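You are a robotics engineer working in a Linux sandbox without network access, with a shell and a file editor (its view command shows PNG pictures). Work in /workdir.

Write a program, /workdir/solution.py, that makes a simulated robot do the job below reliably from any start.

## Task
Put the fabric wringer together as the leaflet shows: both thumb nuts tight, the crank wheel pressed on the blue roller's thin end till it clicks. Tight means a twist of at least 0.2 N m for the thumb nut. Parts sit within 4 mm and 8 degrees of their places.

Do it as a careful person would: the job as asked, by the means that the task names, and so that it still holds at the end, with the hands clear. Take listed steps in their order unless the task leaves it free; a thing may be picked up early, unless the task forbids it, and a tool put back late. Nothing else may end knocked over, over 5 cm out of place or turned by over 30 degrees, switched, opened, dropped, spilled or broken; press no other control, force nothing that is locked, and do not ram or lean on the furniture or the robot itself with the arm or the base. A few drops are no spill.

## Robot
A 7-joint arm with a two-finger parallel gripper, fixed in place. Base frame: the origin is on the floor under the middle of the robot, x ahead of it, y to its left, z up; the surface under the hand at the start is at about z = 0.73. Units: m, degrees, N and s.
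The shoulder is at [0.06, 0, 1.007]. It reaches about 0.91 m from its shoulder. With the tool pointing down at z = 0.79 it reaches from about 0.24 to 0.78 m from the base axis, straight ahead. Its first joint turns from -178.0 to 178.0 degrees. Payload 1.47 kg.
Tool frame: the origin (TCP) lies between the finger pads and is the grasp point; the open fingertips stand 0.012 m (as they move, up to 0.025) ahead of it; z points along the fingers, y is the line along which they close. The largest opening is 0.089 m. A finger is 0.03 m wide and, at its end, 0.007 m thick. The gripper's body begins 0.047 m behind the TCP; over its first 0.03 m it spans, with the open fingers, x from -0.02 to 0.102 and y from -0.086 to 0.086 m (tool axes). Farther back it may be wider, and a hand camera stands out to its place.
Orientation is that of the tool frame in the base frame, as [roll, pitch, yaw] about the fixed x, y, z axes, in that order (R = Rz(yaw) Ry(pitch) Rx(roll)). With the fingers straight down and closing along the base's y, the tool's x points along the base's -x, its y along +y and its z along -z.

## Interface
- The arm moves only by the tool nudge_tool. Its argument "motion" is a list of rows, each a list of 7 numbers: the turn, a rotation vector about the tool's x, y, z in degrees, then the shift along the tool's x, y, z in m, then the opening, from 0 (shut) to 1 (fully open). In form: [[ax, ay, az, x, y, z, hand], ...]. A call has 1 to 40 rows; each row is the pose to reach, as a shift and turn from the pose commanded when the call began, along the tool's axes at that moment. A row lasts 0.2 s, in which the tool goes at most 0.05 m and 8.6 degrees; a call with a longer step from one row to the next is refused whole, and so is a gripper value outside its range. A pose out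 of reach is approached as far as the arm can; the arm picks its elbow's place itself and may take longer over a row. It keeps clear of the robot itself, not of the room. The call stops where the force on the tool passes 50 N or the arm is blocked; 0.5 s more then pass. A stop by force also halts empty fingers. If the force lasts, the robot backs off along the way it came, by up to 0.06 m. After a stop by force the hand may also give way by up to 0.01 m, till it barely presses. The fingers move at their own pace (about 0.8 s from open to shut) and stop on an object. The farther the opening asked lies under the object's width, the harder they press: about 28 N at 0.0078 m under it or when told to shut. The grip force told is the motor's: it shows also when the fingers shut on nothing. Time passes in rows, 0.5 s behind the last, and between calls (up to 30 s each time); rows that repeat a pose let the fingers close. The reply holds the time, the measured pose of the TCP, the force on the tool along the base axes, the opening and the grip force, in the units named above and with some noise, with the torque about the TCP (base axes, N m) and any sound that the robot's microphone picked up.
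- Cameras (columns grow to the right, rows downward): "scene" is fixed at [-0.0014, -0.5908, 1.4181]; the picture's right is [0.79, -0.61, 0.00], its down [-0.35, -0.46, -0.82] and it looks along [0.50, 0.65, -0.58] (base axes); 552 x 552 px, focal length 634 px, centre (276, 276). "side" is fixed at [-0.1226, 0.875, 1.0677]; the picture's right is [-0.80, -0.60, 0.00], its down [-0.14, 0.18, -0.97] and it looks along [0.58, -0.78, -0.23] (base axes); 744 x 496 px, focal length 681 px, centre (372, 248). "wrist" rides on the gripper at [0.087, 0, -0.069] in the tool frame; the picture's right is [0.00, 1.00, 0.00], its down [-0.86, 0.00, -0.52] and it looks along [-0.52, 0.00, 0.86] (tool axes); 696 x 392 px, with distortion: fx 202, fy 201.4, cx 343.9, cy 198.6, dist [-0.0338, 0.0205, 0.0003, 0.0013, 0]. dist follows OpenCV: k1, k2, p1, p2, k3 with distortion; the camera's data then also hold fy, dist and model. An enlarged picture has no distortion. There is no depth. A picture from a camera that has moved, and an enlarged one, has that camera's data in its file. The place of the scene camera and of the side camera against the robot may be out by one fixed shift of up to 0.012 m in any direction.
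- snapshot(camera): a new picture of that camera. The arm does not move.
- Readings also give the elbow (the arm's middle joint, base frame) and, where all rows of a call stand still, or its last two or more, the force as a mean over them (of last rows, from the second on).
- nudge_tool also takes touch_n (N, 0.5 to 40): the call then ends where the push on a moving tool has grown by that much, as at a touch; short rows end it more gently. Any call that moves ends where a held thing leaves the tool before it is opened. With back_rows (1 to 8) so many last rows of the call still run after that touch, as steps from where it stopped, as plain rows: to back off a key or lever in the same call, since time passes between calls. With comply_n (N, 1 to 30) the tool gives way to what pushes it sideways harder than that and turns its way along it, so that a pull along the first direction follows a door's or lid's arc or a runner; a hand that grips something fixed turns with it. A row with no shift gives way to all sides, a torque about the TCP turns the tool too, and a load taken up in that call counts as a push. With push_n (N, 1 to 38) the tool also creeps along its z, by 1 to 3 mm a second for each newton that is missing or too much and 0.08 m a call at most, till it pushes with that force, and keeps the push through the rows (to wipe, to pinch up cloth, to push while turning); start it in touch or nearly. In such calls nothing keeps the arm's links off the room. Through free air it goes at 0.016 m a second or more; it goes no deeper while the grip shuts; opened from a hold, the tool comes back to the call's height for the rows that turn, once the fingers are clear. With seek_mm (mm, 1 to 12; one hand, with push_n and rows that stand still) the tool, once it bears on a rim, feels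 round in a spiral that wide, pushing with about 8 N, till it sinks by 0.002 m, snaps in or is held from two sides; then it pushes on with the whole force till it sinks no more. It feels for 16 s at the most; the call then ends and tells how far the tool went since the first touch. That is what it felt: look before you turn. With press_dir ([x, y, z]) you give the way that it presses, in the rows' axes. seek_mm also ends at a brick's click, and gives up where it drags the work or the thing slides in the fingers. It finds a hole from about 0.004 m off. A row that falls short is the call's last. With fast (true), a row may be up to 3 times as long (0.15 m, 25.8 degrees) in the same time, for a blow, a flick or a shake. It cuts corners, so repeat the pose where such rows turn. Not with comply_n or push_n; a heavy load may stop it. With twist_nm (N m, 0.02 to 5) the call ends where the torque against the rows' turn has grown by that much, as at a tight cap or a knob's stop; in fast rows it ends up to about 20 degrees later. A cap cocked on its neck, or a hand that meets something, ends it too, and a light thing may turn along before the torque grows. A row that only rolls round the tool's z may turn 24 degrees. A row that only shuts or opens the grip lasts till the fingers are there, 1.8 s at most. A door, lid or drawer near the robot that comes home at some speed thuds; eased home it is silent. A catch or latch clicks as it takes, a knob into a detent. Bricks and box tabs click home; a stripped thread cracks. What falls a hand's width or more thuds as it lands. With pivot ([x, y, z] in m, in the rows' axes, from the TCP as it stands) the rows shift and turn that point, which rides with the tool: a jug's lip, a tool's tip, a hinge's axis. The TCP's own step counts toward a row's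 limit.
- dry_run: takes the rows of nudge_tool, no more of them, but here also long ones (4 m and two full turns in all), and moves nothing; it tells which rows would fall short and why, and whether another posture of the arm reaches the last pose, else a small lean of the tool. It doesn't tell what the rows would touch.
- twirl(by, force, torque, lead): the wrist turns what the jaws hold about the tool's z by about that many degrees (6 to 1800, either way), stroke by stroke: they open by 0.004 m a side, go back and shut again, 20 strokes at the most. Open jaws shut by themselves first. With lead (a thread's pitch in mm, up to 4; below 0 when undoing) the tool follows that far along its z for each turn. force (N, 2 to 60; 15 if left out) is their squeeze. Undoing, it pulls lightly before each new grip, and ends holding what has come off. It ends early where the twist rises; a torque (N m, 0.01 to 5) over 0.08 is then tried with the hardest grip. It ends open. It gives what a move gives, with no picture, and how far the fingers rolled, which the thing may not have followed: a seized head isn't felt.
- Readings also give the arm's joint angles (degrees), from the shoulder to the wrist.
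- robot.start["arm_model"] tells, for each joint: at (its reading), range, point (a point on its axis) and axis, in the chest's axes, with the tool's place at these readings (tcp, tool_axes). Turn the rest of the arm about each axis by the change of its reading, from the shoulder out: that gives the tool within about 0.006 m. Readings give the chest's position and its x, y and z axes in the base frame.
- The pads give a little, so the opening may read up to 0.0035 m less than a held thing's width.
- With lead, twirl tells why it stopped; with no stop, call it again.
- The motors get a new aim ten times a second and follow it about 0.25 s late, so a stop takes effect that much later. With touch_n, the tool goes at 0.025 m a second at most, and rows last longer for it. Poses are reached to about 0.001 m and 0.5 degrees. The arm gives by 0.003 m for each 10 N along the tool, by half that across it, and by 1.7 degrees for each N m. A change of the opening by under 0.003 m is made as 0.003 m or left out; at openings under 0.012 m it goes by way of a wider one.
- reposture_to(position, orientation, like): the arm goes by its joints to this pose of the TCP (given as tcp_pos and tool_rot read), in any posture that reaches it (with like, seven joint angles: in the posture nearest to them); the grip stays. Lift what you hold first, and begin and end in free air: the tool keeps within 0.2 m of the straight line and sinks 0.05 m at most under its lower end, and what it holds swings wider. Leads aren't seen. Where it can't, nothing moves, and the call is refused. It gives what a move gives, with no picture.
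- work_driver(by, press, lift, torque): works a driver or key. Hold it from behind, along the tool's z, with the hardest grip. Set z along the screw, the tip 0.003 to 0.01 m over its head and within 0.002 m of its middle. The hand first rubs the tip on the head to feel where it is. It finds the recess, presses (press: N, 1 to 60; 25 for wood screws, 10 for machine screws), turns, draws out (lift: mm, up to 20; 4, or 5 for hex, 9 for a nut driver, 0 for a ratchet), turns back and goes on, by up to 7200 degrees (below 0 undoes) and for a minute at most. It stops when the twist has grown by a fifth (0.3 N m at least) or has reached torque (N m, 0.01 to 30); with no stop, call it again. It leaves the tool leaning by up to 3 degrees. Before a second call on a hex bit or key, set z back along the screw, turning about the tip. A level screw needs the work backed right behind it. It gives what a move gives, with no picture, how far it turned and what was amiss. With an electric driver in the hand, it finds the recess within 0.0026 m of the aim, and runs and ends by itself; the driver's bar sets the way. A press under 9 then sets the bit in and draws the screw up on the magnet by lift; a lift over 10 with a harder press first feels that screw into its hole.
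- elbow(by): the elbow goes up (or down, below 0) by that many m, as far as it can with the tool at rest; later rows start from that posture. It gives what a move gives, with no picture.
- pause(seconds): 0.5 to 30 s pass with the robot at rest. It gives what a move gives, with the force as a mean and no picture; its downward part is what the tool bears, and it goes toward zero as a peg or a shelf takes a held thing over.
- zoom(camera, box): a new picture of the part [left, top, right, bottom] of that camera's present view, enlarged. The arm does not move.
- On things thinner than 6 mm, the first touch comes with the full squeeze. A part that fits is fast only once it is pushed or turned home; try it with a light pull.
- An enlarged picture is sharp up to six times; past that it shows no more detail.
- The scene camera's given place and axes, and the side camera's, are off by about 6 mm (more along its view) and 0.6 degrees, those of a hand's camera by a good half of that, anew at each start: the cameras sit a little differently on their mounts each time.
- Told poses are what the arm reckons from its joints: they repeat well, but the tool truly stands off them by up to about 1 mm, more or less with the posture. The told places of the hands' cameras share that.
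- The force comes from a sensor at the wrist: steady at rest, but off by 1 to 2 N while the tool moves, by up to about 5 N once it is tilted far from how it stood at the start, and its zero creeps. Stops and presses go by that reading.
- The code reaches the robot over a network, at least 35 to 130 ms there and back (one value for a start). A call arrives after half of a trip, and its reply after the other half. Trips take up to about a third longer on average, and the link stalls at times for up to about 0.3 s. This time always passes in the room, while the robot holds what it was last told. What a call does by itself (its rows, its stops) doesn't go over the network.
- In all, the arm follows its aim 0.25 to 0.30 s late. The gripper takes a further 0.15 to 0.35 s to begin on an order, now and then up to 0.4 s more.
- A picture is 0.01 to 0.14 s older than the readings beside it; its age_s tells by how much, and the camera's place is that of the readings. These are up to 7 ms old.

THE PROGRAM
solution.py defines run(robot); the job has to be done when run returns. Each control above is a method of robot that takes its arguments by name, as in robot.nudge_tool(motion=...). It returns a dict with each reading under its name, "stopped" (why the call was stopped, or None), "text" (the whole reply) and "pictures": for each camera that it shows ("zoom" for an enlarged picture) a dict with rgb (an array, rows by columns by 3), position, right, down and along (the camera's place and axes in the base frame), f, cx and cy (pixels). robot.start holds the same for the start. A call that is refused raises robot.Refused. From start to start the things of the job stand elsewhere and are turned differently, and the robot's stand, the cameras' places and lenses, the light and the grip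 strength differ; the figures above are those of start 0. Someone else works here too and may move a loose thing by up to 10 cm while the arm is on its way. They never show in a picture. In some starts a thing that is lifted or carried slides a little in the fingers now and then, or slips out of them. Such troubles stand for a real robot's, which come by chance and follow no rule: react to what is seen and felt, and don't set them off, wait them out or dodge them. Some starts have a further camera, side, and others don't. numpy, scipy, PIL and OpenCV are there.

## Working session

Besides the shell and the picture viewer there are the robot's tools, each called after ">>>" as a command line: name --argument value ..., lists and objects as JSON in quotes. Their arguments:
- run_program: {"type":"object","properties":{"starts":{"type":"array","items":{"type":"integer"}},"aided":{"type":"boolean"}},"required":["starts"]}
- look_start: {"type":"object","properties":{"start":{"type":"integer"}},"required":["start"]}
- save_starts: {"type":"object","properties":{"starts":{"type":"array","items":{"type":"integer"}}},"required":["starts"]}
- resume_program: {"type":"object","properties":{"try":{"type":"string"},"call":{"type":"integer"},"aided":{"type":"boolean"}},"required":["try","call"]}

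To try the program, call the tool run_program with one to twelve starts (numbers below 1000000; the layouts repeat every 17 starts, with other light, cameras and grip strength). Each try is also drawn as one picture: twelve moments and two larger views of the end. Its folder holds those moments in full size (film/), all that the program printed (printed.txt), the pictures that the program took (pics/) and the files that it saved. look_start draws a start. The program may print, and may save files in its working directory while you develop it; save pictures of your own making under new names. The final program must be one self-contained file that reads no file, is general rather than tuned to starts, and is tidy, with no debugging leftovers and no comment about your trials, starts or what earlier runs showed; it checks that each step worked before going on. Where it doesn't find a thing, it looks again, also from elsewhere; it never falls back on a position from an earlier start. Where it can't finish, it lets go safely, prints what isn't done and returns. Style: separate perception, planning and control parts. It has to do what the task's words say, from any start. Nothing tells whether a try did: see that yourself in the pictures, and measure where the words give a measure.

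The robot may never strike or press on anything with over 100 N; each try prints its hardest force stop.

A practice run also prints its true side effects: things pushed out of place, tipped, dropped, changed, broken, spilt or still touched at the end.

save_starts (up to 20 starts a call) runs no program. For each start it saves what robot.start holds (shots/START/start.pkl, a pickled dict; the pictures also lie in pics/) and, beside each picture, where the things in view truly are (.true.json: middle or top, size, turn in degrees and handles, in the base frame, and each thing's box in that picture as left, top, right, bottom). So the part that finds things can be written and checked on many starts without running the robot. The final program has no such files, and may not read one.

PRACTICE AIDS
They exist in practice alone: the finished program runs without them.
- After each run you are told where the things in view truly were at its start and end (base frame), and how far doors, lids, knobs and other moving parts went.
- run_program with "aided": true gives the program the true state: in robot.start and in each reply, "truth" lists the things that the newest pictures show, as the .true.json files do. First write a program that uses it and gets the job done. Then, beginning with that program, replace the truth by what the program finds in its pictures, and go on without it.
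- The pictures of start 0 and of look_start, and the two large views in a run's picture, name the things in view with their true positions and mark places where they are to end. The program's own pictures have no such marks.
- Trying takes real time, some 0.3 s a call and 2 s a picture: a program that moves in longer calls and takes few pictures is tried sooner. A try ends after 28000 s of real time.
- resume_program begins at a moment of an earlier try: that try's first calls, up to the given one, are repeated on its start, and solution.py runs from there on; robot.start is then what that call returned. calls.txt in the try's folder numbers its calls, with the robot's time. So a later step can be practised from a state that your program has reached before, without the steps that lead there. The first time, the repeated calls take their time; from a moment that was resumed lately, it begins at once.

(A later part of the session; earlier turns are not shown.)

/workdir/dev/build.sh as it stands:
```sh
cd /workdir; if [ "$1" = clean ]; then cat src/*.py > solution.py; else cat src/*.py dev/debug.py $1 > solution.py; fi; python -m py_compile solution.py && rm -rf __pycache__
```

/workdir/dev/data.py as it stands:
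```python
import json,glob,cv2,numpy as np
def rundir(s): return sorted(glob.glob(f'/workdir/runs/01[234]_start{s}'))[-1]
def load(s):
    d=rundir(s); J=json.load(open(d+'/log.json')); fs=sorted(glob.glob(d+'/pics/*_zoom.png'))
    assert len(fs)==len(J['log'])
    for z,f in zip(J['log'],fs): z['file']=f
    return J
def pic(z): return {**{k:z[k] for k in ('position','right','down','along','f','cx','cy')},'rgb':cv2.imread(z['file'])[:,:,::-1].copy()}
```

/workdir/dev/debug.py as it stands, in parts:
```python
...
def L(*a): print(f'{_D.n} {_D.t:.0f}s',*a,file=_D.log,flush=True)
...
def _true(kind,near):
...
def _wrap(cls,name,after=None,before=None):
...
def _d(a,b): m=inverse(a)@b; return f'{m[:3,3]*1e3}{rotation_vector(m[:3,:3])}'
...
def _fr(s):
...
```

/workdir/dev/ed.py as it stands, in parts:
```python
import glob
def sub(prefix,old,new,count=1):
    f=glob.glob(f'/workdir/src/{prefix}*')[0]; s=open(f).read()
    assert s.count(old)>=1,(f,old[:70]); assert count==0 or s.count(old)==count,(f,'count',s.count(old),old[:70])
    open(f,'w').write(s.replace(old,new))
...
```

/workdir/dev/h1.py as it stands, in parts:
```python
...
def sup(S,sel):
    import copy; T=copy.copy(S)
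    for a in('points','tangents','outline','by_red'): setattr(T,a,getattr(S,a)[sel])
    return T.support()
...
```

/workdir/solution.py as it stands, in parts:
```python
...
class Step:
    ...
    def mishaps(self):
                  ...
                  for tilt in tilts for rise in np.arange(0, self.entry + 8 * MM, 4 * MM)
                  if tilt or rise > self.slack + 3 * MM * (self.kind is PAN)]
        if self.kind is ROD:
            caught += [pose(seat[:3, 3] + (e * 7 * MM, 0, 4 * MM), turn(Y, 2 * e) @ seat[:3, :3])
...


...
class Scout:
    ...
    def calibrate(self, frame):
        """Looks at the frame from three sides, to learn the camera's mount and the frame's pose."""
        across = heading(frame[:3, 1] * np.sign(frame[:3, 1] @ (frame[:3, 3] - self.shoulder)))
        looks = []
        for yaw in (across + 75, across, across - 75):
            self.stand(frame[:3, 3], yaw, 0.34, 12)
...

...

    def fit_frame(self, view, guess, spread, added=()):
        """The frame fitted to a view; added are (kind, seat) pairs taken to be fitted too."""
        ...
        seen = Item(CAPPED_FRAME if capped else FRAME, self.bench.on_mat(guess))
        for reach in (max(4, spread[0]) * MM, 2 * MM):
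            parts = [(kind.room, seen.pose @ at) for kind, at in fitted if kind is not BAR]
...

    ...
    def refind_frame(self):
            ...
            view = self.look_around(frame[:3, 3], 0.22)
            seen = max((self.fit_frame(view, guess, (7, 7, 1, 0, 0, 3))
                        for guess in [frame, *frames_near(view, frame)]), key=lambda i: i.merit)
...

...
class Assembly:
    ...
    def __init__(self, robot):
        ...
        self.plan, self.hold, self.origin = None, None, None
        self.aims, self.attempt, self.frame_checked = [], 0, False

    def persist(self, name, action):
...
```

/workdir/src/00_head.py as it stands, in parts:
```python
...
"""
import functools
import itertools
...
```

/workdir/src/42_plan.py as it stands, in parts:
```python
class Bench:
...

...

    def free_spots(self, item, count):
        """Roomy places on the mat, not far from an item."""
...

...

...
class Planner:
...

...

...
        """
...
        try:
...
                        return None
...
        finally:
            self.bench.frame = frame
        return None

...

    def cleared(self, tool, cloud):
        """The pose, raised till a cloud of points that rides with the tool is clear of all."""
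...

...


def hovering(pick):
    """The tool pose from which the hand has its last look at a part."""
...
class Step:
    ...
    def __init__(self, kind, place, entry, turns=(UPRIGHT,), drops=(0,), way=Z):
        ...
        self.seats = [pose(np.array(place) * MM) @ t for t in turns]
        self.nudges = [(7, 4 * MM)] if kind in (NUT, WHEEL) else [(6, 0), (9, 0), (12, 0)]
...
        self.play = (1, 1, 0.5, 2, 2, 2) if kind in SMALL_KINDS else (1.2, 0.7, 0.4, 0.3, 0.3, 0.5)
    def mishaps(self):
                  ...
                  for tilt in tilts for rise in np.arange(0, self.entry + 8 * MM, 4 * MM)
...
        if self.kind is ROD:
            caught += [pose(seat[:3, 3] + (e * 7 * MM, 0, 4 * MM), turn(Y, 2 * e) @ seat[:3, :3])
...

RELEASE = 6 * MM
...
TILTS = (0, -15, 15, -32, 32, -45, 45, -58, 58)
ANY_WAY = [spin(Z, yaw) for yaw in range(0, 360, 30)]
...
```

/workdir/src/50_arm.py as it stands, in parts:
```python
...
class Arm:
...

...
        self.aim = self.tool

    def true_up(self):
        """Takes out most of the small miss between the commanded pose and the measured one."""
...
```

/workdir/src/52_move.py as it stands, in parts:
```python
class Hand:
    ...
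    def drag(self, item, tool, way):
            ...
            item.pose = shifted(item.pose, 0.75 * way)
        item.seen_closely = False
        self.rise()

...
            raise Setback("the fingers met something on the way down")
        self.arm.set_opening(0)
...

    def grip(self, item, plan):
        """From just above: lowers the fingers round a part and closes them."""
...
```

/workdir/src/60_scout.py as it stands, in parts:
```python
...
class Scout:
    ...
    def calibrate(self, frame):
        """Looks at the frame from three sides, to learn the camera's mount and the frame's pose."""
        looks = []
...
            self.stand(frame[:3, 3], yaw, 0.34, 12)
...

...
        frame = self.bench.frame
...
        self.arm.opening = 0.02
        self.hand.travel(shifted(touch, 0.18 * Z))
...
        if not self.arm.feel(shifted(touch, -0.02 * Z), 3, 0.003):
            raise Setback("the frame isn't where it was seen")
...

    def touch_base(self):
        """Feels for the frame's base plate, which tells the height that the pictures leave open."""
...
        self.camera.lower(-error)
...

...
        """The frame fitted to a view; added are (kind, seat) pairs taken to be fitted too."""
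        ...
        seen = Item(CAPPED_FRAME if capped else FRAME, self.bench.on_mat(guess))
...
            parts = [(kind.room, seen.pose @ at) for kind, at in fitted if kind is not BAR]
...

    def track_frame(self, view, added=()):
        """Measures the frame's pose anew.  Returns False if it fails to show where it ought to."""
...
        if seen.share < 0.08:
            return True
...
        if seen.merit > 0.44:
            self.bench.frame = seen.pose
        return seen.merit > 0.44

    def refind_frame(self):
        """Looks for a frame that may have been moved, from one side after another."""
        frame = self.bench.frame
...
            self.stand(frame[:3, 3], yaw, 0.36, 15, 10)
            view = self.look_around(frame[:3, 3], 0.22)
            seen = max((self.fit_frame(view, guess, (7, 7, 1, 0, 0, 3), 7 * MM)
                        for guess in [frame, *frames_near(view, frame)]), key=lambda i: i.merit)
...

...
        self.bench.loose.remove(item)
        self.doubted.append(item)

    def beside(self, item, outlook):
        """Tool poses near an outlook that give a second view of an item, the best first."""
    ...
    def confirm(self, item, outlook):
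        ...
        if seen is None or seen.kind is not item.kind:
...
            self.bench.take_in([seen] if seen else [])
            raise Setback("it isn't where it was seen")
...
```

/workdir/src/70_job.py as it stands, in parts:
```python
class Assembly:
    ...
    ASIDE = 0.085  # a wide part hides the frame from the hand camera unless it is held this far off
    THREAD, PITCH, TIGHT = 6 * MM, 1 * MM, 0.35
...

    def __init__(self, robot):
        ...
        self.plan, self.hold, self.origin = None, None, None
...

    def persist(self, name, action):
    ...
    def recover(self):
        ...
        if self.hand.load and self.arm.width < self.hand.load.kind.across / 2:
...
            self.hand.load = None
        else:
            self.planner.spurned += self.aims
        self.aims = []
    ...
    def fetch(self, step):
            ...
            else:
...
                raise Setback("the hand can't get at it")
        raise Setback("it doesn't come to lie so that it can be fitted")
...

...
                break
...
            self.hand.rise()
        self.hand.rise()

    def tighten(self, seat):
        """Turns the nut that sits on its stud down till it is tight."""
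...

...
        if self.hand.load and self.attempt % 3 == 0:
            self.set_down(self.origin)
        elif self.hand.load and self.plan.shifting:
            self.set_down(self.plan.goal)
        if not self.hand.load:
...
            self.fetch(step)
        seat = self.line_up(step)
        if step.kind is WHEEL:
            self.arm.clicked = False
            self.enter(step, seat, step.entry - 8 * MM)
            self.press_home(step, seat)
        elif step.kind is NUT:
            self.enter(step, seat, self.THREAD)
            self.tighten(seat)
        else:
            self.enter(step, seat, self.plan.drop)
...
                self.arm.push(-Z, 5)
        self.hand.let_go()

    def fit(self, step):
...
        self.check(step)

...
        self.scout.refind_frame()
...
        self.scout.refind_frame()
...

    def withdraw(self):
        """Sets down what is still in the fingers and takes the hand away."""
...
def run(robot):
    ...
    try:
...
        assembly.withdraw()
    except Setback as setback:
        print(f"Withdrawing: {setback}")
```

View /workdir/dev/m.png

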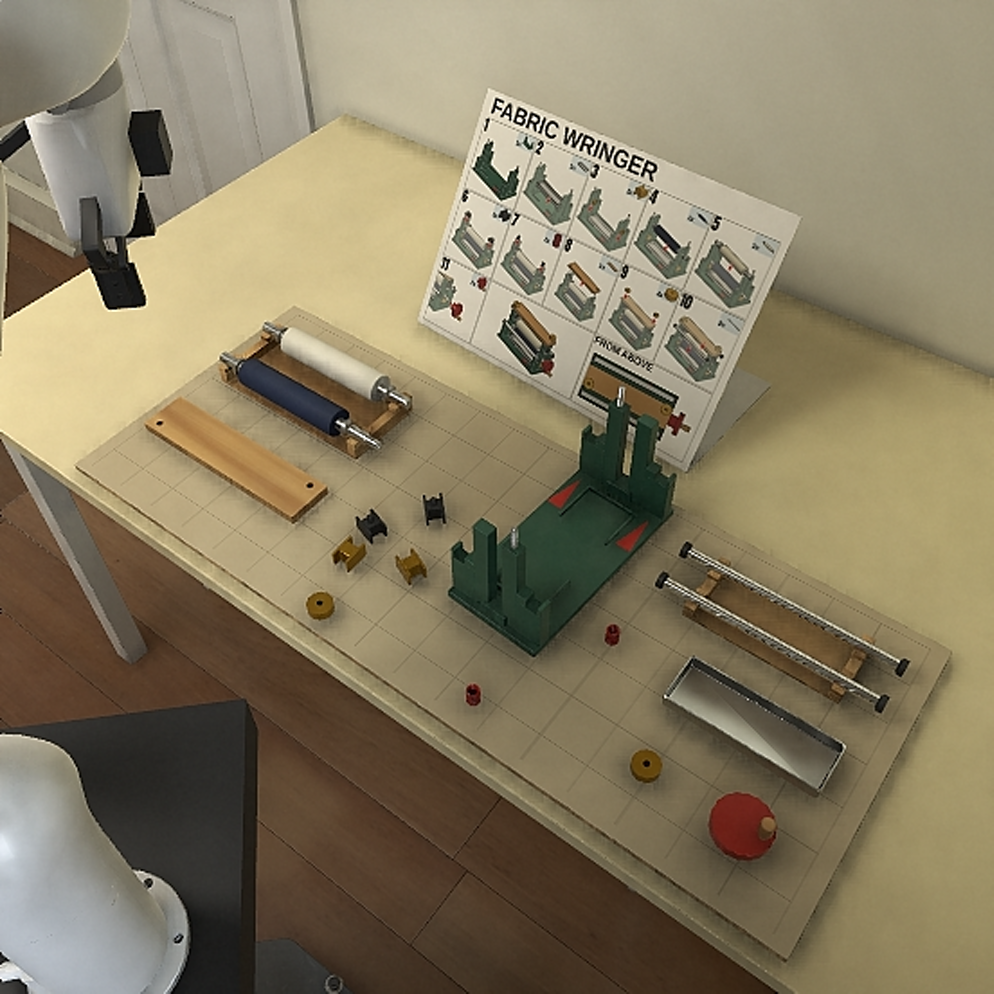

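```bash
cd /workdir && cat > dev/e1.py <<'E'
exec(open('/workdir/dev/ed.py').read())
# frame tracking from several starts
redo('60','    def track_frame(','    def refind_frame(','''    def track_frame(self, view, added=()):
        """Measures the frame's pose anew.  Returns False if it fails to show where it ought to."""
        frame, spread = self.bench.frame, (4, 4, 1, 0, 0, 0.05)
        seen = self.fit_frame(view, frame, spread, 4 * MM, added)
        if seen.share < 0.08:
            return True
        for offset in (Y, -Y, X, -X) if seen.merit < 0.7 else ():
            other = self.fit_frame(view, frame @ pose(2 * MM * offset), spread, 2 * MM, added)
            if other.merit > seen.merit + 0.05:
                seen = other
        if seen.merit > 0.44:
            self.bench.frame = seen.pose
        return seen.merit > 0.44

''')
sub('60','def fit_frame(self, view, guess, spread, added=()):','def fit_frame(self, view, guess, spread, reach, added=()):')
sub('60','for reach in (max(4, spread[0]) * MM, 2 * MM):','for reach in (reach, 2 * MM):')
sub('60','self.fit_frame(view, guess, (7, 7, 1, 0, 0, 3))','self.fit_frame(view, guess, (7, 7, 1, 0, 0, 3), 7 * MM)')
sub('60','''        across = heading(frame[:3, 1] * np.sign(frame[:3, 1] @ (frame[:3, 3] - self.shoulder)))
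        for yaw in across + np.array([0, 35, -35]):''','''        for yaw in across(frame) + np.array([0, 35, -35]):''')
sub('60','''        across = heading(frame[:3, 1] * np.sign(frame[:3, 1] @ (frame[:3, 3] - self.shoulder)))
        looks = []
        for yaw in (across + 75, across, across - 75):''','''        looks = []
        for yaw in across(frame) + np.array([75, 0, -75]):''')
redo('60','    def touch_base(','    def fit_frame(','''    def feel_floor(self):
        """Sets the fingertips down in the frame's middle; returns how high over its base they stop."""
        frame = self.bench.frame
        touch = pose(apply(frame, (BASE_PLATE[5] * MM + fingertip(0.02)) * Z), downward(across(frame)))
        self.arm.opening = 0.02
        self.hand.travel(shifted(touch, 0.18 * Z))
        self.hand.move(shifted(touch, 0.03 * Z))
        if not self.arm.feel(shifted(touch, -0.02 * Z), 3, 0.003):
            raise Setback("the frame isn't where it was seen")
        return self.arm.tool[2, 3] - touch[2, 3]

    def touch_base(self):
        """Feels for the frame's base plate, which tells the height that the pictures leave open."""
        error = self.feel_floor()
        self.hand.move(shifted(self.arm.aim, 0.18 * Z))
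        self.camera.lower(-error)
        self.bench.place_frame(self.bench.frame, self.bench.height + error)

''')
sub('42','''def hovering(pick):''','''def across(frame):
    """The heading across the frame that leads away from the robot."""
    return heading(frame[:3, 1] * np.copysign(1, frame[:3, 1] @ frame[:3, 3]))


def hovering(pick):''')
sub('60','''            self.bench.loose.remove(item)
            self.doubted.append(item)
            self.bench.take_in([seen] if seen else [])''','''            self.doubt(item)
            self.bench.take_in([seen] if seen else [])''')
sub('60','''    def beside(self, item, outlook):''','''    def doubt(self, item):
        """Forgets a part; whatever is seen in its place again will be the last choice."""
        self.bench.loose.remove(item)
        self.doubted.append(item)

    def beside(self, item, outlook):''')
sub('70','''                item.seen_closely = False
                raise Setback("the hand can't get at it")''','''                self.scout.doubt(item)
                raise Setback("the hand can't get at it")''')
# rubbing
sub('50','''    def true_up(self):''','''    def rub(self, offsets, newtons):
        """Slides the fingertips through level offsets while they press down with a steady force."""
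        start = self.aim
        poses = between([start, *(shifted(start, offset) for offset in offsets)], 4 * MM, 1)[1:]
        self._read(self.robot.nudge_tool(motion=self._rows([start] * 3 + poses), push_n=newtons))
        self.aim = self.tool

    def true_up(self):''')
sub('70','''    def tighten(self, seat):''','''    def bed_pan(self):
        """Rubs the pan round with the fingertips on its floor till it drops between the ribs."""
        for radius in (5 * MM, 8 * MM):
            if not self.PAN_FLOOR + MM < self.scout.feel_floor() < self.PAN_FLOOR + 8 * MM:
                break
            circle = [radius * turn(Z, angle) @ X for angle in range(0, 451, 45)]
            self.arm.rub([*circle, np.zeros(3)], 4)
            self.hand.rise()
        self.hand.rise()

    def tighten(self, seat):''')
sub('70','''    THREAD, PITCH, TIGHT = 6 * MM, 1 * MM, 0.35
''','''    THREAD, PITCH, TIGHT = 6 * MM, 1 * MM, 0.35
    PAN_FLOOR = 1.5 * MM
''')
sub('42','''self.nudges = [(7, 4 * MM)] if kind in (NUT, WHEEL) else [(6, 0), (9, 0), (12, 0)]
        self.slack = {PAN: 1.3, ROD: 4.5, BAR: 7, BLUE_ROLLER: 7, WHITE_ROLLER: 7}.get(kind, 2) * MM''',
'''self.nudges = [(7, 4 * MM)] if kind in (NUT, WHEEL) else [(6, 0), (9, 0), (12, 0)]
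        self.slack = {PAN: 12, ROD: 4.5, BAR: 7, BLUE_ROLLER: 7, WHITE_ROLLER: 7}.get(kind, 2) * MM''')
sub('42','''                  if tilt or rise > self.slack + 3 * MM * (self.kind is PAN)]
''','''                  if tilt or rise > min(self.slack, 7 * MM)]
''')
# parts lost over the frame, turning the wringer
sub('70','''        self.aims, self.attempt, self.frame_checked = [], 0, False
''','''        self.aims, self.attempt, self.frame_checked, self.fallen_in = [], 0, False, False
        self.home = None
''')
sub('70','''            self.hand.load = None
        else:
            self.planner.spurned += self.aims''','''            self.fallen_in = self.bench.in_frame(Item(self.hand.load.kind, self.arm.tool))
            self.hand.load = None
        else:
            self.planner.spurned += self.aims''')
redo('70','    def fit(self, step):','    def withdraw(self):','''    def put_in(self, step):
        """Brings the part of a step from the table into its place and lets go of it."""
        if self.hand.load and self.attempt % 3 == 0:
            self.set_down(self.origin)
        elif self.hand.load and self.plan.shifting:
            self.set_down(self.plan.goal)
        if not self.hand.load:
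            if step.kind is WHEEL and (stance := self.planner.plan_turning(step)) is not None:
                self.home = self.bench.frame if self.home is None else self.home
                self.turn_wringer(stance)
            self.fetch(step)
        seat = self.line_up(step)
        if step.kind is WHEEL:
            self.arm.clicked = False
            self.enter(step, seat, step.entry - 8 * MM)
            self.press_home(step, seat)
        elif step.kind is NUT:
            self.enter(step, seat, self.THREAD)
            self.tighten(seat)
        else:
            self.enter(step, seat, self.plan.drop)
            if self.plan.drop == 0 and step.kind is not PAN:
                self.arm.push(-Z, 5)
        self.hand.let_go()

    def fit(self, step):
        """Fits and checks a part.  One that has fallen into the frame may be in its place already."""
        fallen_in, self.fallen_in = self.fallen_in, False
        if not fallen_in or step.kind in (NUT, WHEEL):
            self.put_in(step)
        if step.kind is PAN:
            self.bed_pan()
        self.check(step)

    def turn_wringer(self, goal):
        """Slides the screwed-up wringer round on the mat by its top bar."""
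        self.scout.refind_frame()
        handle = self.planner.wringer_handle(self.bench.frame, goal)
        self.hand.slide(self.bench.frame @ handle, goal @ handle, BAR.across)
        self.bench.frame = self.bench.on_mat(goal)
        self.scout.refind_frame()

    def turn_back(self):
        """Turns the wringer back as it stood, drawn in by the room that the wheel takes."""
        goal = self.home @ pose(-WHEEL_ROOM * X)
        if gap_between(self.bench.frame, goal)[1] > 10:
            self.turn_wringer(goal)
        if gap_between(self.bench.frame, goal)[1] > 10:
            raise Setback("it hasn't turned back")

''')
sub('70','''        assembly.withdraw()
''','''        if assembly.home is not None and not assembly.hand.load:
            assembly.persist("wringer", assembly.turn_back)
        assembly.withdraw()
''')
sub('52','''    def grip(self, item, plan):''','''    def slide(self, start, end, width):
        """Grips a heavy thing, takes some of its weight and slides it to another pose of the tool."""
        self.arm.opening = width + 0.016
        self.travel(self.free_pose(shifted(start, 0.04 * Z)))
        self.move(shifted(start, 0.02 * Z))
        if self.arm.feel(start, 4):
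            raise Setback("the fingers met something on the way down")
        self.arm.set_opening(0)
        if abs(self.arm.width - width) < 4 * MM:
            self.arm.follow([shifted(start, 3 * MM * Z)])
            self.arm.follow([shifted(end, 3 * MM * Z)], stride=0.004, swing=3, hold=3)
            self.arm.follow([shifted(self.arm.aim, -3 * MM * Z)], hold=1)
        self.let_go()

    def grip(self, item, plan):''')
sub('42','''    def cleared(self, tool, cloud):''','''    def plan_turning(self, step):
        """How the wringer has to stand for the hand to reach a step's place; None if as it does.

        It is turned as little as may be, and drawn in so that it has room to be turned back.
        """
        frame, grips = self.bench.frame, fitting_grips(step.kind)
        drawn_in = frame @ pose(-WHEEL_ROOM * X)
        stances = [drawn_in @ spin(Z, e * angle) for angle in range(30, 121, 15) for e in ENDS]
        try:
            for stance in [frame, *stances]:
                self.bench.frame = stance
                goals = [stance @ shifted(seat, rise * step.way) for seat in step.seats
                         for rise in (0.04,)]
                goals = [[shifted(goal, -0.04 * stance[:3, :3] @ step.way) for goal, effort
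                          in zip(goals, self.efforts([goal @ grip.pose for goal in goals], 0.018))
                          if np.isfinite(effort)] for grip in grips]
                if any(np.isfinite(self.best_put(None, grip, within, step.drops)[0])
                       for grip, within in zip(grips, goals)):
                    if stance is frame:
                        return None
                    if self.bench.room_to_turn(frame, stance):
                        return stance
        finally:
            self.bench.frame = frame
        return None

    def wringer_handle(self, *stances):
        """The tool's pose in the frame that holds the top bar and is easiest at all the stances."""
        seat = next(step.seats[0] for step in LEAFLET if step.kind is BAR)
        handles = [seat @ Grip(BAR.across, (0, 0, 12), e * Y, -Z, 11).pose for e in ENDS]
        return min(handles, key=lambda handle: self.efforts([s @ handle for s in stances]).sum())

    def cleared(self, tool, cloud):''')
sub('42','''    def free_spots(self, item, count):''','''    def room_to_turn(self, start, end):
        """Whether the frame meets nothing on the table on its way from one pose to another."""
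        others = [*self.cradles, *((item.kind.room, item.pose) for item in self.loose)]
        outline = FRAME.skin[::5]
        return all(solid.distance(apply(inverse(where) @ stance, outline)).min() > 0.01
                   for stance in between([start, end], 0.02, 10)[1:] for solid, where in others)

    def free_spots(self, item, count):''')
sub('42','RELEASE = 6 * MM\n','RELEASE = 6 * MM\nWHEEL_ROOM = 35 * MM  # how much longer the wringer is with its wheel\n')
E
python dev/e1.py && cat > dev/t2.py <<'E'
__name__='x'
exec(open('/workdir/dev/p1.py').read())
for s in range(17):
    B,P=world(s); F=B.frame
    for st in LEAFLET[:-1]: B.fitted.append((st.kind,st.seats[0]))
    B.loose=[i for i in B.loose if i.kind is WHEEL]; t0=time.time()
    r=P.plan_turning(LEAFLET[-1])
    if r is not None: B.frame=r
    p=P.plan_fitting(B.loose[0],LEAFLET[-1])
    print(s,None if r is None else rotation_vector((inverse(F)@r)[:3,:3]).round(), p and (round(p.cost,1),round(tilt(p.pick)),round(tilt(p.goal@p.grip.pose))),round(time.time()-t0))
E
cat dev/lib.py | head -12; OMP_NUM_THREADS=1 python dev/t2.py
```

```text
import sys,glob,time,pickle,json; sys.path.insert(0,'/workdir/dev')
for _f in sorted(glob.glob('/workdir/src/*.py')): exec(compile(open(_f).read(),_f,'exec'))
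from data import *
np.set_printoptions(precision=2,suppress=True,linewidth=170)
KIND={'wringer frame':FRAME,'drip pan':PAN,'blue drive roller':BLUE_ROLLER,'white roller':WHITE_ROLLER,'top bar':BAR,'brass bearing':BEARING,'pressure block':BLOCK,'red spring':SPRING,'guide rod':ROD,'thumb nut':NUT,'crank wheel':WHEEL}
def truepose(t):
    k=KIND[t['name']]
    if k in(BLUE_ROLLER,WHITE_ROLLER,ROD): R=turn(Z,t['yaw']+90)@turn(Y,90)
    else: R=turn(Z,t['yaw'])
    mid=k.solid.middle.copy()
    if k is FRAME: mid[2]=0.08
    return pose(np.array(t['centre'])-R@mid,R)
0 None (np.float64(0.7), 45, 52) 1
1 None (np.float64(1.3), 45, 45) 0
2 None (np.float64(1.5), 45, 69) 0
3 None (np.float64(1.3), 45, 45) 0
4 None (np.float64(1.4), 45, 45) 0
5 None (np.float64(1.0), 45, 52) 1
6 None (np.float64(1.6), 45, 45) 0
7 None (np.float64(1.0), 45, 52) 1
8 None (np.float64(1.3), 45, 45) 0
9 None (np.float64(1.2), 45, 52) 0
10 None (np.float64(1.4), 45, 45) 0
11 None (np.float64(1.3), 45, 45) 1
12 [ 0.  0. 60.] (np.float64(2.3), 45, 69) 1
13 None (np.float64(1.3), 45, 45) 0
14 None (np.float64(1.4), 45, 45) 0
15 None (np.float64(1.2), 45, 45) 0
16 None (np.float64(1.3), 45, 45) 0
```

```bash
cd /workdir && cat > dev/e1.py <<'E'
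exec(open('/workdir/dev/ed.py').read())
sub('42','def across(frame):','def crosswise(frame):')
sub('60','across(frame)','crosswise(frame)',0)
redo('42','    def plan_turning(','    def wringer_handle(','''    def can_put(self, step):
        """Whether some grip takes a step's part up to its place and into it."""
        goals = [self.bench.frame @ seat for seat in step.seats]
        run_up = 0.04 * self.bench.frame[:3, :3] @ step.way
        for grip in fitting_grips(step.kind):
            efforts = self.efforts([shifted(goal @ grip.pose, run_up) for goal in goals], 0.018)
            within = list(itertools.compress(goals, np.isfinite(efforts)))
            if np.isfinite(self.best_put(None, grip, within, step.drops)[0]):
                return True
        return False

    def plan_turning(self, step):
        """A pose of the wringer at which the hand reaches a step's place, if it doesn't as it is.

        It is turned as little as may be, and drawn in so that it has room to be turned back.
        """
        if self.can_put(step):
            return None
        for angle, way in itertools.product(range(30, 121, 15), ENDS):
            bench = copy.copy(self.bench)
            bench.frame = self.bench.frame @ pose(-WHEEL_ROOM * X, turn(Z, way * angle))
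            if (Planner(self.kinematics, bench, self.eye).can_put(step)
                    and self.bench.room_to_turn(bench.frame)):
                return bench.frame
        return None

''')
sub('42','''    def room_to_turn(self, start, end):
        """Whether the frame meets nothing on the table on its way from one pose to another."""''','''    def room_to_turn(self, goal):
        """Whether the frame meets nothing on the table on its way to another pose."""''')
sub('42','between([start, end], 0.02, 10)[1:] for solid','between([self.frame, goal], 0.02, 10)[1:] for solid')
sub('00','import functools','import copy\nimport functools')
E
python dev/e1.py; cat >> dev/debug.py <<'E'
_wrap(Scout,'feel_floor',lambda r,b,s:L('  floor',round(r*1e3,1)))
_wrap(Arm,'rub',lambda r,b,s,*a:L('  rub',_fr(s),s.force-b),lambda s,*a:s.force)
_wrap(Assembly,'turn_wringer',lambda r,b,s,g:L(' turned',_d(g,s.bench.frame),_true(FRAME,s.bench.frame[:3,3]+.08*Z)))
E
sed -i 's/range(17)/(2,12)/' dev/t2.py; OMP_NUM_THREADS=1 python dev/t2.py; bash dev/build.sh
```

```text
2 None (np.float64(1.5), 45, 69) 1
12 [ 0.  0. 60.] (np.float64(2.3), 45, 69) 1
```

>>> run_program --starts '[12,7,0,5,6,9]' --aided true

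```text
start 12: the program ran to its end; ended at 1662 s after 777 calls; force stops 0; side effects: none; picture: runs/031_start12/film.png
truly, at the start (base frame, m): wringer frame middle [0.494, 0.342, 0.819], turned 41.0 degrees; drip pan middle [0.628, 0.119, 0.747], turned -45.0 degrees; blue drive roller middle [0.221, 0.596, 0.764], turned -135.0 degrees; white roller middle [0.265, 0.654, 0.764], turned -135.0 degrees; top bar middle [0.144, 0.532, 0.745], turned -45.0 degrees; brass bearing middle [0.269, 0.371, 0.748], turned -42.0 degrees; pressure block middle [0.363, 0.419, 0.752], turned -179.0 degrees; red spring middle [0.377, 0.185, 0.749], turned -125.0 degrees; guide rod middle [0.667, 0.2, 0.757], turned 45.0 degrees; brass bearing middle [0.332, 0.344, 0.748], turned 23.0 degrees; pressure block middle [0.294, 0.404, 0.752], turned 28.0 degrees; red spring middle [0.521, 0.231, 0.749], turned 146.0 degrees; guide rod middle [0.701, 0.234, 0.757], turned 45.0 degrees; thumb nut middle [0.237, 0.308, 0.746], turned 175.0 degrees; thumb nut middle [0.521, 0.091, 0.746], turned -45.0 degrees; crank wheel middle [0.585, 0.02, 0.767], turned -45.0 degrees
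truly, at the end (base frame, m): wringer frame middle [0.465, 0.329, 0.819], turned 83.0 degrees; drip pan middle [0.465, 0.327, 0.76], turned 83.0 degrees; blue drive roller middle [0.467, 0.338, 0.791], turned -7.0 degrees; white roller middle [0.464, 0.328, 0.827], turned 173.0 degrees; top bar middle [0.464, 0.328, 0.879], turned -97.0 degrees; brass bearing middle [0.478, 0.433, 0.775], turned -96.0 degrees; pressure block middle [0.477, 0.433, 0.847], turned 84.0 degrees; red spring middle [0.453, 0.225, 0.862], turned -148.0 degrees; guide rod middle [0.419, 0.335, 0.809], turned -7.0 degrees; brass bearing middle [0.453, 0.225, 0.775], turned 83.0 degrees; pressure block middle [0.452, 0.224, 0.847], turned -97.0 degrees; red spring middle [0.478, 0.433, 0.862], turned 105.0 degrees; guide rod middle [0.51, 0.324, 0.809], turned 173.0 degrees; thumb nut middle [0.46, 0.435, 0.892], turned 171.0 degrees; thumb nut middle [0.47, 0.222, 0.892], turned -7.0 degrees; crank wheel middle [0.595, 0.022, 0.767], turned -39.0 degrees
bearing: it has slid in the fingers
bearing: it has slid in the fingers
crank wheel: the frame is nowhere to be seen
crank wheel: a place is out of reach
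crank wheel: the frame is nowhere to be seen
crank wheel: the frame is nowhere to be seen
crank wheel: the frame is nowhere to be seen
crank wheel: the frame is nowhere to be seen
crank wheel: the frame is nowhere to be seen
crank wheel: the frame is nowhere to be seen
Not fitted: crank wheel
wringer: the frame is nowhere to be seen
wringer: the frame is nowhere to be seen
wringer: the frame is nowhere to be seen
wringer: the frame is nowhere to be seen
wringer: the frame is nowhere to be seen
wringer: the frame is nowhere to be seen
wringer: the frame is nowhere to be seen
wringer: the frame is nowhere to be seen
Withdrawing: wringer: given up
real 2176 cpu 304

start 7: the program ran to its end; ended at 1311 s after 627 calls; force stops 0; side effects: none; picture: runs/031_start7/film.png
truly, at the start (base frame, m): wringer frame middle [0.403, -0.302, 0.819], turned -136.0 degrees; drip pan middle [0.124, -0.489, 0.747], turned -136.0 degrees; blue drive roller middle [0.608, -0.09, 0.764], turned 134.0 degrees; white roller middle [0.665, -0.135, 0.764], turned 134.0 degrees; top bar middle [0.545, -0.011, 0.745], turned -136.0 degrees; brass bearing middle [0.172, -0.23, 0.748], turned 180.0 degrees; pressure block middle [0.317, -0.249, 0.752], turned -104.0 degrees; red spring middle [0.351, -0.012, 0.737], turned -136.0 degrees; guide rod middle [0.205, -0.529, 0.757], turned -46.0 degrees; brass bearing middle [0.275, -0.295, 0.748], turned 144.0 degrees; pressure block middle [0.227, -0.181, 0.752], turned 41.0 degrees; red spring middle [0.385, -0.172, 0.749], turned 128.0 degrees; guide rod middle [0.238, -0.564, 0.757], turned -46.0 degrees; thumb nut middle [0.23, -0.356, 0.746], turned 83.0 degrees; thumb nut middle [0.26, -0.134, 0.746],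 turned -102.0 degrees; crank wheel middle [0.026, -0.445, 0.767], turned -136.0 degrees
truly, at the end (base frame, m): wringer frame middle [0.402, -0.301, 0.819], turned -135.0 degrees; drip pan middle [0.402, -0.302, 0.76], turned 45.0 degrees; blue drive roller middle [0.396, -0.306, 0.791], turned 135.0 degrees; white roller middle [0.404, -0.301, 0.827], turned 135.0 degrees; top bar middle [0.402, -0.302, 0.879], turned -135.0 degrees; brass bearing middle [0.328, -0.374, 0.775], turned -135.0 degrees; pressure block middle [0.328, -0.375, 0.847], turned 45.0 degrees; red spring middle [0.477, -0.228, 0.862], turned -128.0 degrees; guide rod middle [0.434, -0.333, 0.809], turned 135.0 degrees; brass bearing middle [0.477, -0.226, 0.775], turned 45.0 degrees; pressure block middle [0.477, -0.227, 0.847], turned 45.0 degrees; red spring middle [0.328, -0.375, 0.862], turned 58.0 degrees; guide rod middle [0.371, -0.269, 0.809], turned 135.0 degrees; thumb nut middle [0.34, -0.388, 0.892], turned 166.0 degrees; thumb nut middle [0.464, -0.215, 0.892], turned -102.0 degrees; crank wheel middle [0.296, -0.405, 0.791], turned -45.0 degrees
pressure block: it has slid in the fingers
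pressure block: it isn't where it was seen
top bar: the part left the fingers
top bar: the part left the fingers
top bar: the part left the fingers
top bar: the part left the fingers
crank wheel: it isn't where it was seen
The wringer is assembled.
real 1802 cpu 168

start 0: the program ran to its end; ended at 1140 s after 502 calls; force stops 0; side effects: none; picture: runs/031_start0/film.png
truly, at the start (base frame, m): wringer frame middle [0.499, 0.102, 0.819], turned -90.0 degrees; drip pan middle [0.438, -0.228, 0.747], turned -90.0 degrees; blue drive roller middle [0.489, 0.397, 0.764], turned 180.0 degrees; white roller middle [0.561, 0.407, 0.764], turned 180.0 degrees; top bar middle [0.389, 0.407, 0.745], turned -90.0 degrees; brass bearing middle [0.404, 0.214, 0.748], turned -45.0 degrees; pressure block middle [0.28, 0.197, 0.752], turned 60.0 degrees; red spring middle [0.292, 0.11, 0.749], turned -168.0 degrees; guide rod middle [0.523, -0.198, 0.757], turned 0.0 degrees; brass bearing middle [0.298, 0.074, 0.748], turned -68.0 degrees; pressure block middle [0.393, 0.116, 0.752], turned -91.0 degrees; red spring middle [0.482, -0.05, 0.749], turned -165.0 degrees; guide rod middle [0.571, -0.198, 0.757], turned 0.0 degrees; thumb nut middle [0.408, -0.019, 0.746], turned -84.0 degrees; thumb nut middle [0.343, -0.172, 0.746], turned -90.0 degrees; crank wheel middle [0.295, -0.039, 0.767], turned -177.0 degrees
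truly, at the end (base frame, m): wringer frame middle [0.499, 0.102, 0.819], turned -90.0 degrees; drip pan middle [0.497, 0.101, 0.76], turned 90.0 degrees; blue drive roller middle [0.498, 0.094, 0.791], turned 180.0 degrees; white roller middle [0.5, 0.104, 0.827], turned 180.0 degrees; top bar middle [0.498, 0.102, 0.879], turned -90.0 degrees; brass bearing middle [0.499, -0.003, 0.775], turned -90.0 degrees; pressure block middle [0.499, -0.003, 0.847], turned 90.0 degrees; red spring middle [0.499, -0.003, 0.862], turned 164.0 degrees; guide rod middle [0.545, 0.103, 0.809], turned 180.0 degrees; brass bearing middle [0.499, 0.208, 0.775], turned -90.0 degrees; pressure block middle [0.499, 0.208, 0.847], turned 90.0 degrees; guide rod middle [0.453, 0.102, 0.809], turned 0.0 degrees; thumb nut middle [0.481, 0.207, 0.892], turned 70.0 degrees; thumb nut middle [0.516, -0.003, 0.892], turned -92.0 degrees; crank wheel middle [0.498, -0.046, 0.791], turned 180.0 degrees; beige work board middle [0.454, 0.102, 0.734], turned -90.0 degrees
bearing: it has slid in the fingers
The wringer is assembled.
real 1630 cpu 172

start 5: the program ran to its end; ended at 1248 s after 595 calls; force stops 0; side effects: none; picture: runs/031_start5/film.png
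truly, at the start (base frame, m): wringer frame middle [0.488, -0.03, 0.819], turned -90.0 degrees; drip pan middle [0.428, -0.36, 0.747], turned -90.0 degrees; blue drive roller middle [0.478, 0.265, 0.764], turned -180.0 degrees; white roller middle [0.55, 0.275, 0.764], turned -180.0 degrees; top bar middle [0.378, 0.275, 0.745], turned -90.0 degrees; brass bearing middle [0.278, 0.068, 0.748], turned 123.0 degrees; pressure block middle [0.273, -0.161, 0.752], turned -105.0 degrees; red spring middle [0.281, 0.0, 0.749], turned 75.0 degrees; guide rod middle [0.513, -0.33, 0.757], turned 0.0 degrees; brass bearing middle [0.336, 0.041, 0.748], turned 101.0 degrees; pressure block middle [0.383, 0.062, 0.752], turned 172.0 degrees; red spring middle [0.366, 0.105, 0.749], turned 17.0 degrees; guide rod middle [0.561, -0.33, 0.757], turned 0.0 degrees; thumb nut middle [0.267, -0.081, 0.746], turned -122.0 degrees; thumb nut middle [0.373, -0.132, 0.746], turned 55.0 degrees; crank wheel middle [0.328, -0.4, 0.767], turned -90.0 degrees
truly, at the end (base frame, m): wringer frame middle [0.442, 0.003, 0.819], turned -116.0 degrees; drip pan middle [0.441, 0.004, 0.76], turned -116.0 degrees; blue drive roller middle [0.436, -0.005, 0.791], turned -26.0 degrees; white roller middle [0.442, 0.001, 0.827], turned 154.0 degrees; top bar middle [0.441, 0.003, 0.879], turned 64.0 degrees; brass bearing middle [0.489, 0.097, 0.775], turned 64.0 degrees; pressure block middle [0.396, -0.091, 0.847], turned -117.0 degrees; red spring middle [0.49, 0.097, 0.862], turned 57.0 degrees; guide rod middle [0.482, -0.019, 0.809], turned 153.0 degrees; brass bearing middle [0.396, -0.091, 0.775], turned 64.0 degrees; pressure block middle [0.489, 0.097, 0.847], turned -116.0 degrees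; red spring middle [0.395, -0.092, 0.862], turned -37.0 degrees; guide rod middle [0.4, 0.022, 0.809], turned -27.0 degrees; thumb nut middle [0.473, 0.105, 0.892], turned -127.0 degrees; thumb nut middle [0.411, -0.099, 0.892], turned 17.0 degrees; crank wheel middle [0.374, -0.13, 0.791], turned -38.0 degrees
spring: the fingers didn't close on the part
spring: it isn't where it was seen
crank wheel: it has slid in the fingers
crank wheel: it has slid in the fingers
crank wheel: the frame didn't show where it was
The wringer is assembled.
real 1741 cpu 184

start 6: the program ran to its end; ended at 1016 s after 447 calls; force stops 0; side effects: none; picture: runs/031_start6/film.png
truly, at the start (base frame, m): wringer frame middle [0.543, -0.154, 0.819], turned -89.0 degrees; drip pan middle [0.486, -0.484, 0.747], turned -89.0 degrees; blue drive roller middle [0.53, 0.141, 0.764], turned -179.0 degrees; white roller middle [0.602, 0.152, 0.764], turned -179.0 degrees; top bar middle [0.43, 0.15, 0.745], turned -89.0 degrees; brass bearing middle [0.427, -0.19, 0.748], turned 89.0 degrees; pressure block middle [0.439, -0.126, 0.752], turned 39.0 degrees; red spring middle [0.393, -0.067, 0.749], turned -129.0 degrees; guide rod middle [0.571, -0.453, 0.757], turned 1.0 degrees; brass bearing middle [0.332, -0.007, 0.748], turned -7.0 degrees; pressure block middle [0.427, -0.289, 0.752], turned 140.0 degrees; red spring middle [0.352, -0.283, 0.749], turned 28.0 degrees; guide rod middle [0.619, -0.453, 0.757], turned 1.0 degrees; thumb nut middle [0.323, -0.206, 0.746], turned 52.0 degrees; thumb nut middle [0.416, -0.239, 0.746], turned 6.0 degrees; crank wheel middle [0.386, -0.525, 0.767], turned -89.0 degrees
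truly, at the end (base frame, m): wringer frame middle [0.543, -0.154, 0.819], turned -89.0 degrees; drip pan middle [0.542, -0.155, 0.76], turned -89.0 degrees; blue drive roller middle [0.542, -0.162, 0.791], turned -179.0 degrees; white roller middle [0.544, -0.152, 0.827], turned 1.0 degrees; top bar middle [0.544, -0.155, 0.879], turned 90.0 degrees; brass bearing middle [0.542, -0.048, 0.775], turned 91.0 degrees; pressure block middle [0.544, -0.258, 0.847], turned 91.0 degrees; red spring middle [0.541, -0.049, 0.862], turned -117.0 degrees; guide rod middle [0.588, -0.153, 0.809], turned -180.0 degrees; brass bearing middle [0.545, -0.258, 0.775], turned -89.0 degrees; pressure block middle [0.541, -0.049, 0.847], turned 91.0 degrees; red spring middle [0.543, -0.258, 0.862], turned 76.0 degrees; guide rod middle [0.497, -0.154, 0.809], turned 0.0 degrees; thumb nut middle [0.525, -0.049, 0.892], turned 76.0 degrees; thumb nut middle [0.561, -0.258, 0.892], turned -8.0 degrees; crank wheel middle [0.544, -0.302, 0.791], turned 1.0 degrees
The wringer is assembled.
real 1446 cpu 133

start 9: the program ran to its end; ended at 1145 s after 538 calls; force stops 0; side effects: none; picture: runs/031_start9/film.png
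truly, at the start (base frame, m): wringer frame middle [0.421, 0.355, 0.819], turned -44.0 degrees; drip pan middle [0.615, 0.082, 0.747], turned -44.0 degrees; blue drive roller middle [0.202, 0.553, 0.764], turned -134.0 degrees; white roller middle [0.245, 0.612, 0.764], turned -134.0 degrees; top bar middle [0.125, 0.489, 0.745], turned -44.0 degrees; brass bearing middle [0.425, 0.19, 0.748], turned 28.0 degrees; pressure block middle [0.486, 0.204, 0.752], turned -31.0 degrees; red spring middle [0.309, 0.314, 0.749], turned 108.0 degrees; guide rod middle [0.653, 0.163, 0.757], turned 46.0 degrees; brass bearing middle [0.265, 0.232, 0.748], turned -44.0 degrees; pressure block middle [0.292, 0.168, 0.752], turned 25.0 degrees; red spring middle [0.324, 0.141, 0.749], turned -152.0 degrees; guide rod middle [0.687, 0.198, 0.757], turned 46.0 degrees; thumb nut middle [0.464, 0.096, 0.746], turned -44.0 degrees; thumb nut middle [0.509, 0.053, 0.746], turned -44.0 degrees; crank wheel middle [0.574, -0.018, 0.767], turned -44.0 degrees
truly, at the end (base frame, m): wringer frame middle [0.421, 0.355, 0.819], turned -44.0 degrees; drip pan middle [0.419, 0.355, 0.76], turned -44.0 degrees; blue drive roller middle [0.426, 0.348, 0.791], turned -134.0 degrees; white roller middle [0.421, 0.356, 0.827], turned 45.0 degrees; top bar middle [0.422, 0.355, 0.879], turned 136.0 degrees; brass bearing middle [0.345, 0.428, 0.775], turned 136.0 degrees; pressure block middle [0.345, 0.428, 0.847], turned 136.0 degrees; red spring middle [0.345, 0.428, 0.862], turned 41.0 degrees; guide rod middle [0.453, 0.387, 0.809], turned 46.0 degrees; brass bearing middle [0.496, 0.282, 0.775], turned -44.0 degrees; pressure block middle [0.495, 0.281, 0.847], turned -44.0 degrees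; red spring middle [0.495, 0.281, 0.862], turned -139.0 degrees; guide rod middle [0.389, 0.322, 0.809], turned 46.0 degrees; thumb nut middle [0.333, 0.416, 0.892], turned 6.0 degrees; thumb nut middle [0.508, 0.294, 0.892], turned -47.0 degrees; crank wheel middle [0.526, 0.251, 0.791], turned 46.0 degrees
bearing: the part left the fingers
pressure block: it has slid in the fingers
pressure block: it has slid in the fingers
thumb nut: the fingers didn't close on the part
thumb nut: it isn't where it was seen
The wringer is assembled.
real 1673 cpu 168
```

```bash
cd /workdir; grep -h -E "floor|rub" runs/031_*/log.txt | cut -c1-70 | tr '\n' ';' | sed 's/  */ /g'; echo; echo ==5; grep -A70 -m1 "STEP crank" runs/031_start5/log.txt | grep -E "frame|refind|SETBACK|feel|push|!|SLID" | cut -c1-150; echo ==7; grep -A60 -m1 "STEP top bar" runs/031_start7/log.txt | cut -c1-150 | head -34; echo ==0; grep "fitted spring" runs/031_start0/log.txt | cut -c1-150
```

```text
18 29s floor 4.1;54 95s floor 3.6;55 99s rub [-2.1 0.4 41.6] [0. 2.3 4.1];60 107s floor 3.6;61 113s rub [-1.5 0.2 41.5] [0.5 2.4 4. ];18 28s floor 2.9;53 90s floor 4.1;54 94s rub [ 1.6 1.2 42.1] [0.2 1.5 3.4];59 102s floor 3.8;60 108s rub [ 0.8 2.7 42.1] [-0.1 2.8 3.8];18 30s floor 0.7;62 108s floor 4.2;63 112s rub [-1.9 0.4 42.1] [0.1 2. 4.6];68 120s floor 4.2;69 126s rub [-0.6 0. 42.2] [0.9 1.6 3.9];18 30s floor -2.5;53 92s floor 7.2;54 96s rub [-2.3 0.7 42.5] [0.7 1.9 5.2];59 104s floor 4.6;60 110s rub [-0.8 -0.3 42.6] [1.5 1.2 2.2];18 30s floor -2.2;54 95s floor 4.1;55 99s rub [-1.5 -0.2 41.9] [0.4 1.8 5. ];60 107s floor 4.2;61 113s rub [-1.7 -0.5 42. ] [-0.3 3.6 6.1];18 29s floor -1.4;53 90s floor 4.7;54 94s rub [-1.7 1.8 42.7] [0.2 2. 3.7];59 102s floor 4.4;60 108s rub [-0.4 0.3 42.5] [0.4 2.6 3.5];
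==5
491 1074s   feel False from [-0.4  1.1  0.1] at [ 374.3 -162.7   33.8] off [ 0.7  1.2 -0. ] F [ 0.1 -0.1  0.1] T [1. 2. 2.] w 0.072
499 1087s   load pic109 0.98 [ 0.6 -0.3 -2.5][ 0.4 -1.3 -0.4] true[ 1.7 -0.1  1.7] tilt90 SLID
506 1101s   feel True from [-0.4 -0.2  0.1] at [ 375.2 -164.1   34. ] off [0.5 0.1 6.8] F [-0.2 -0.1  0.4] T [ 1. -2. -3.] w 0.0552
509 1105s SETBACK it has slid in the fingers ['fit', 'put_in', 'line_up', 'aim_at', 'sight', 'watch_load']
517 1118s   feel False from [-0.7  0.1 -0.1] at [ 374.5 -163.8   33.9] off [-0.3  0.4  0.1] F [0.  0.3 0. ] T [-4. -2.  0.] w 0.0716
524 1129s   frame pic114 0.84 0.35 [0.4 0.8 1.8][ 0.  0. -0.]
526 1132s   load pic115 0.85 [-0.8 -0.2 -1.2][-0.1 -0.   0.1] true[ 1.8 -0.1  0.6] tilt90 SLID
532 1143s   load pic116 0.95 [ 0.3  0.3 -2.5][-0.4 -7.3  0.4] true[-0.1 -1.4  1.4] tilt7 SLID
534 1147s   feel True from [-0.2 -0.2 -0.2] at [ 372.8 -162.6   32.6] off [0.7 0.2 7.3] F [ 0.1 -0.2  0.7] T [1. 0. 2.] w 0.0552
537 1151s SETBACK it has slid in the fingers ['fit', 'put_in', 'line_up', 'aim_at', 'sight', 'watch_load']
545 1163s   feel False from [ 0.2 -0.   0.2] at [ 374.5 -163.6   32.5] off [ 0.4 -0.1  0.5] F [ 0.3 -0.2  0.3] T [-1.  5.  5.] w 0.0716
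552 1173s   frame pic120 0.27 0.35 [-2.   0.9 -0.1][0. 0. 0.]
559 1187s   feel True from [-0.4  0.1 -0.4] at [ 375.3 -163.4   32.6] off [ 0.  -0.   6.7] F [-0.2  0.3  1.1] T [-2. -2. -1.] w 0.0552
565 1196s  refind [-32.9 -44.9   0.6][  0.    0.  -27.7]
565 1196s SETBACK the frame didn't show where it was ['fit', 'put_in', 'line_up', 'aim_at', 'sight']
573 1214s   feel False from [-0.3 -0.4 -0. ] at [416.5  84.9  30.7] off [ 0.1  0.  -0.8] F [-0.1 -0.1 -0.1] T [3. 0. 2.] w 0.0716
579 1224s   frame pic126 0.72 0.33 [0.7 1.5 1.1][0. 0. 0.]
581 1227s   frame pic127 0.85 0.34 [-0.1 -1.5 -2.1][0.  0.  0.1]
584 1231s   feel False from [-0.2  0.  -0.3] at [160.8   5.9  56.2] off [ 0.2 -0.4 -0.6] F [-0.5  0.1  0.1] T [ 1. -2.  0.] w 0.0552
585 1233s   ! nudge_tool stopped in row 5: the force on the tool changed by as much as was asked; the commanded pose now lies on the row's line, as fa
585 1233s   feel True from [ 0.2 -0.4 -0.6] at [151.6   6.3  56.1] off [16.4  0.  -0.7] F [ 0.5 -0.5 -0.2] T [12. -6. 21.] w 0.0552
592 1243s   frame pic128 0.68 0.54 [-0.7 -0.6  1.4][0. 0. 0.]
==7
394 574s STEP top bar 1
400 583s   locate ('top bar', 0.9)
400 583s  confirm top bar pic91 [ 0.  -0.6 -0. ][0. 0. 0.] up 1.0 z 0.0 true[ 0.2  0.4 -0.2] tilt0
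400 583s  pick top bar cost 0.3 tilt 0 0 drop 0 open 72 [-37.  20.  40. 119. -18.  46. -31.]
402 587s   feel False from [-0.5 -0.6  0.2] at [-329.9 -109.7   24.4] off [ 0.1  0.2 -0. ] F [ 0.   0.1 -0.2] T [-1.  1.  1.] w 0.072
404 588s   load pic92 0.98 [ 0.  -0.3 -0.2][ 0.  -0.1 -0.3] true[0.4 0.  0.4] tilt0 hold 0.98
405 590s   ! nudge_tool stopped in row 4: the held thing left the tool; the commanded pose is now the measured one
405 590s SETBACK the part left the fingers ['fit', 'put_in', 'fetch', 'take', 'move', 'move']
405 590s STEP top bar 2
407 595s SETBACK the part left the fingers ['fit', 'put_in', 'line_up', 'aim_at', 'travel', 'move']
407 595s STEP top bar 3
410 600s survey bar94 wheel91 nut87 nut83 rod66 rod60
416 609s   locate ('top bar', 0.98)
416 609s  confirm top bar pic95 [ 0.4 -0.9 -0.5][0.  0.  0.1] up 1.0 z 0.0 true[ 0.2 -0.4 -0.2] tilt0
416 609s  pick top bar cost 0.8 tilt 0 0 drop 0 open 72 [-108.  -63.   90.  122.   67.   75.   88.]
418 613s   feel False from [-0.   0.4 -0.4] at [-280.6 -109.9   24.6] off [0.  0.3 0.2] F [-0.1  0.1 -0.2] T [-2. -1.  1.] w 0.0724
420 614s   load pic96 0.93 [-0.5  0.5 -0. ][-0.1 -0.  -0. ] true[ 0.7 -0.5  0.2] tilt0 hold 0.93
423 619s   ! nudge_tool stopped in row 15: the held thing left the tool; the commanded pose is now the measured one
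423 619s SETBACK the part left the fingers ['fit', 'put_in', 'line_up', 'aim_at', 'travel', 'move', 'move']
423 619s STEP top bar 4
425 624s SETBACK the part left the fingers ['fit', 'put_in', 'line_up', 'aim_at', 'travel', 'move']
425 624s STEP top bar 5
428 629s survey wheel91 nut87 nut83 bar72 rod66 rod60
434 637s   locate ('top bar', 0.52)
434 637s  confirm top bar pic99 [-0.6  8.5  3.6][-5.3  3.2 -4.3] up 0.99 z 5.1 true[2.8 1.6 8.7] tilt7
440 647s   locate ('top bar', 0.89)
440 647s  confirm top bar pic101 [-0.5 -3.3  9.2][5.5 3.7 1.3] up 0.99 z 14.6 true[ 0.3 -0.1 -0.8] tilt7
446 656s   locate ('top bar', 0.93)
446 656s  confirm top bar pic103 [ 0.1 -0.2  0.2][-0.  0.  0.] up 0.99 z 14.8 true[ 0.2 -0.3 -1. ] tilt7
446 656s  pick top bar cost 0.5 tilt 7 0 drop 0 open 72 [-106.  -65.   86.  128.   66.   72.   11.]
448 659s   feel False from [ 0.7  0.6 -0.1] at [-238.   -85.9   42.2] off [0.2 0.3 0.2] F [0.2 0.  0.2] T [0. 3. 1.] w 0.0716
450 661s   load pic104 0.96 [-0.3  0.3  0.2][-0.1 -0.   0. ] true[ 0.5 -0.4  0.8] tilt7 hold 0.96
454 668s   load pic105 0.98 [0.1 0.  0. ][0. 0. 0.] true[ 0.1 -1.1  0.1] tilt0 
454 668s   frame pic105 0.77 0.18 [-0.6 -1.   1.3][0. 0. 0.]
==0
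275 416s  fitted spring 0.8 None pic59:0.80/0.87 true[-1.   0.1 -0.9] tilt0
326 498s  fitted spring 0.95 None pic71:0.95/0.95 true[-0.1  0.6 -1.6] tilt0
```

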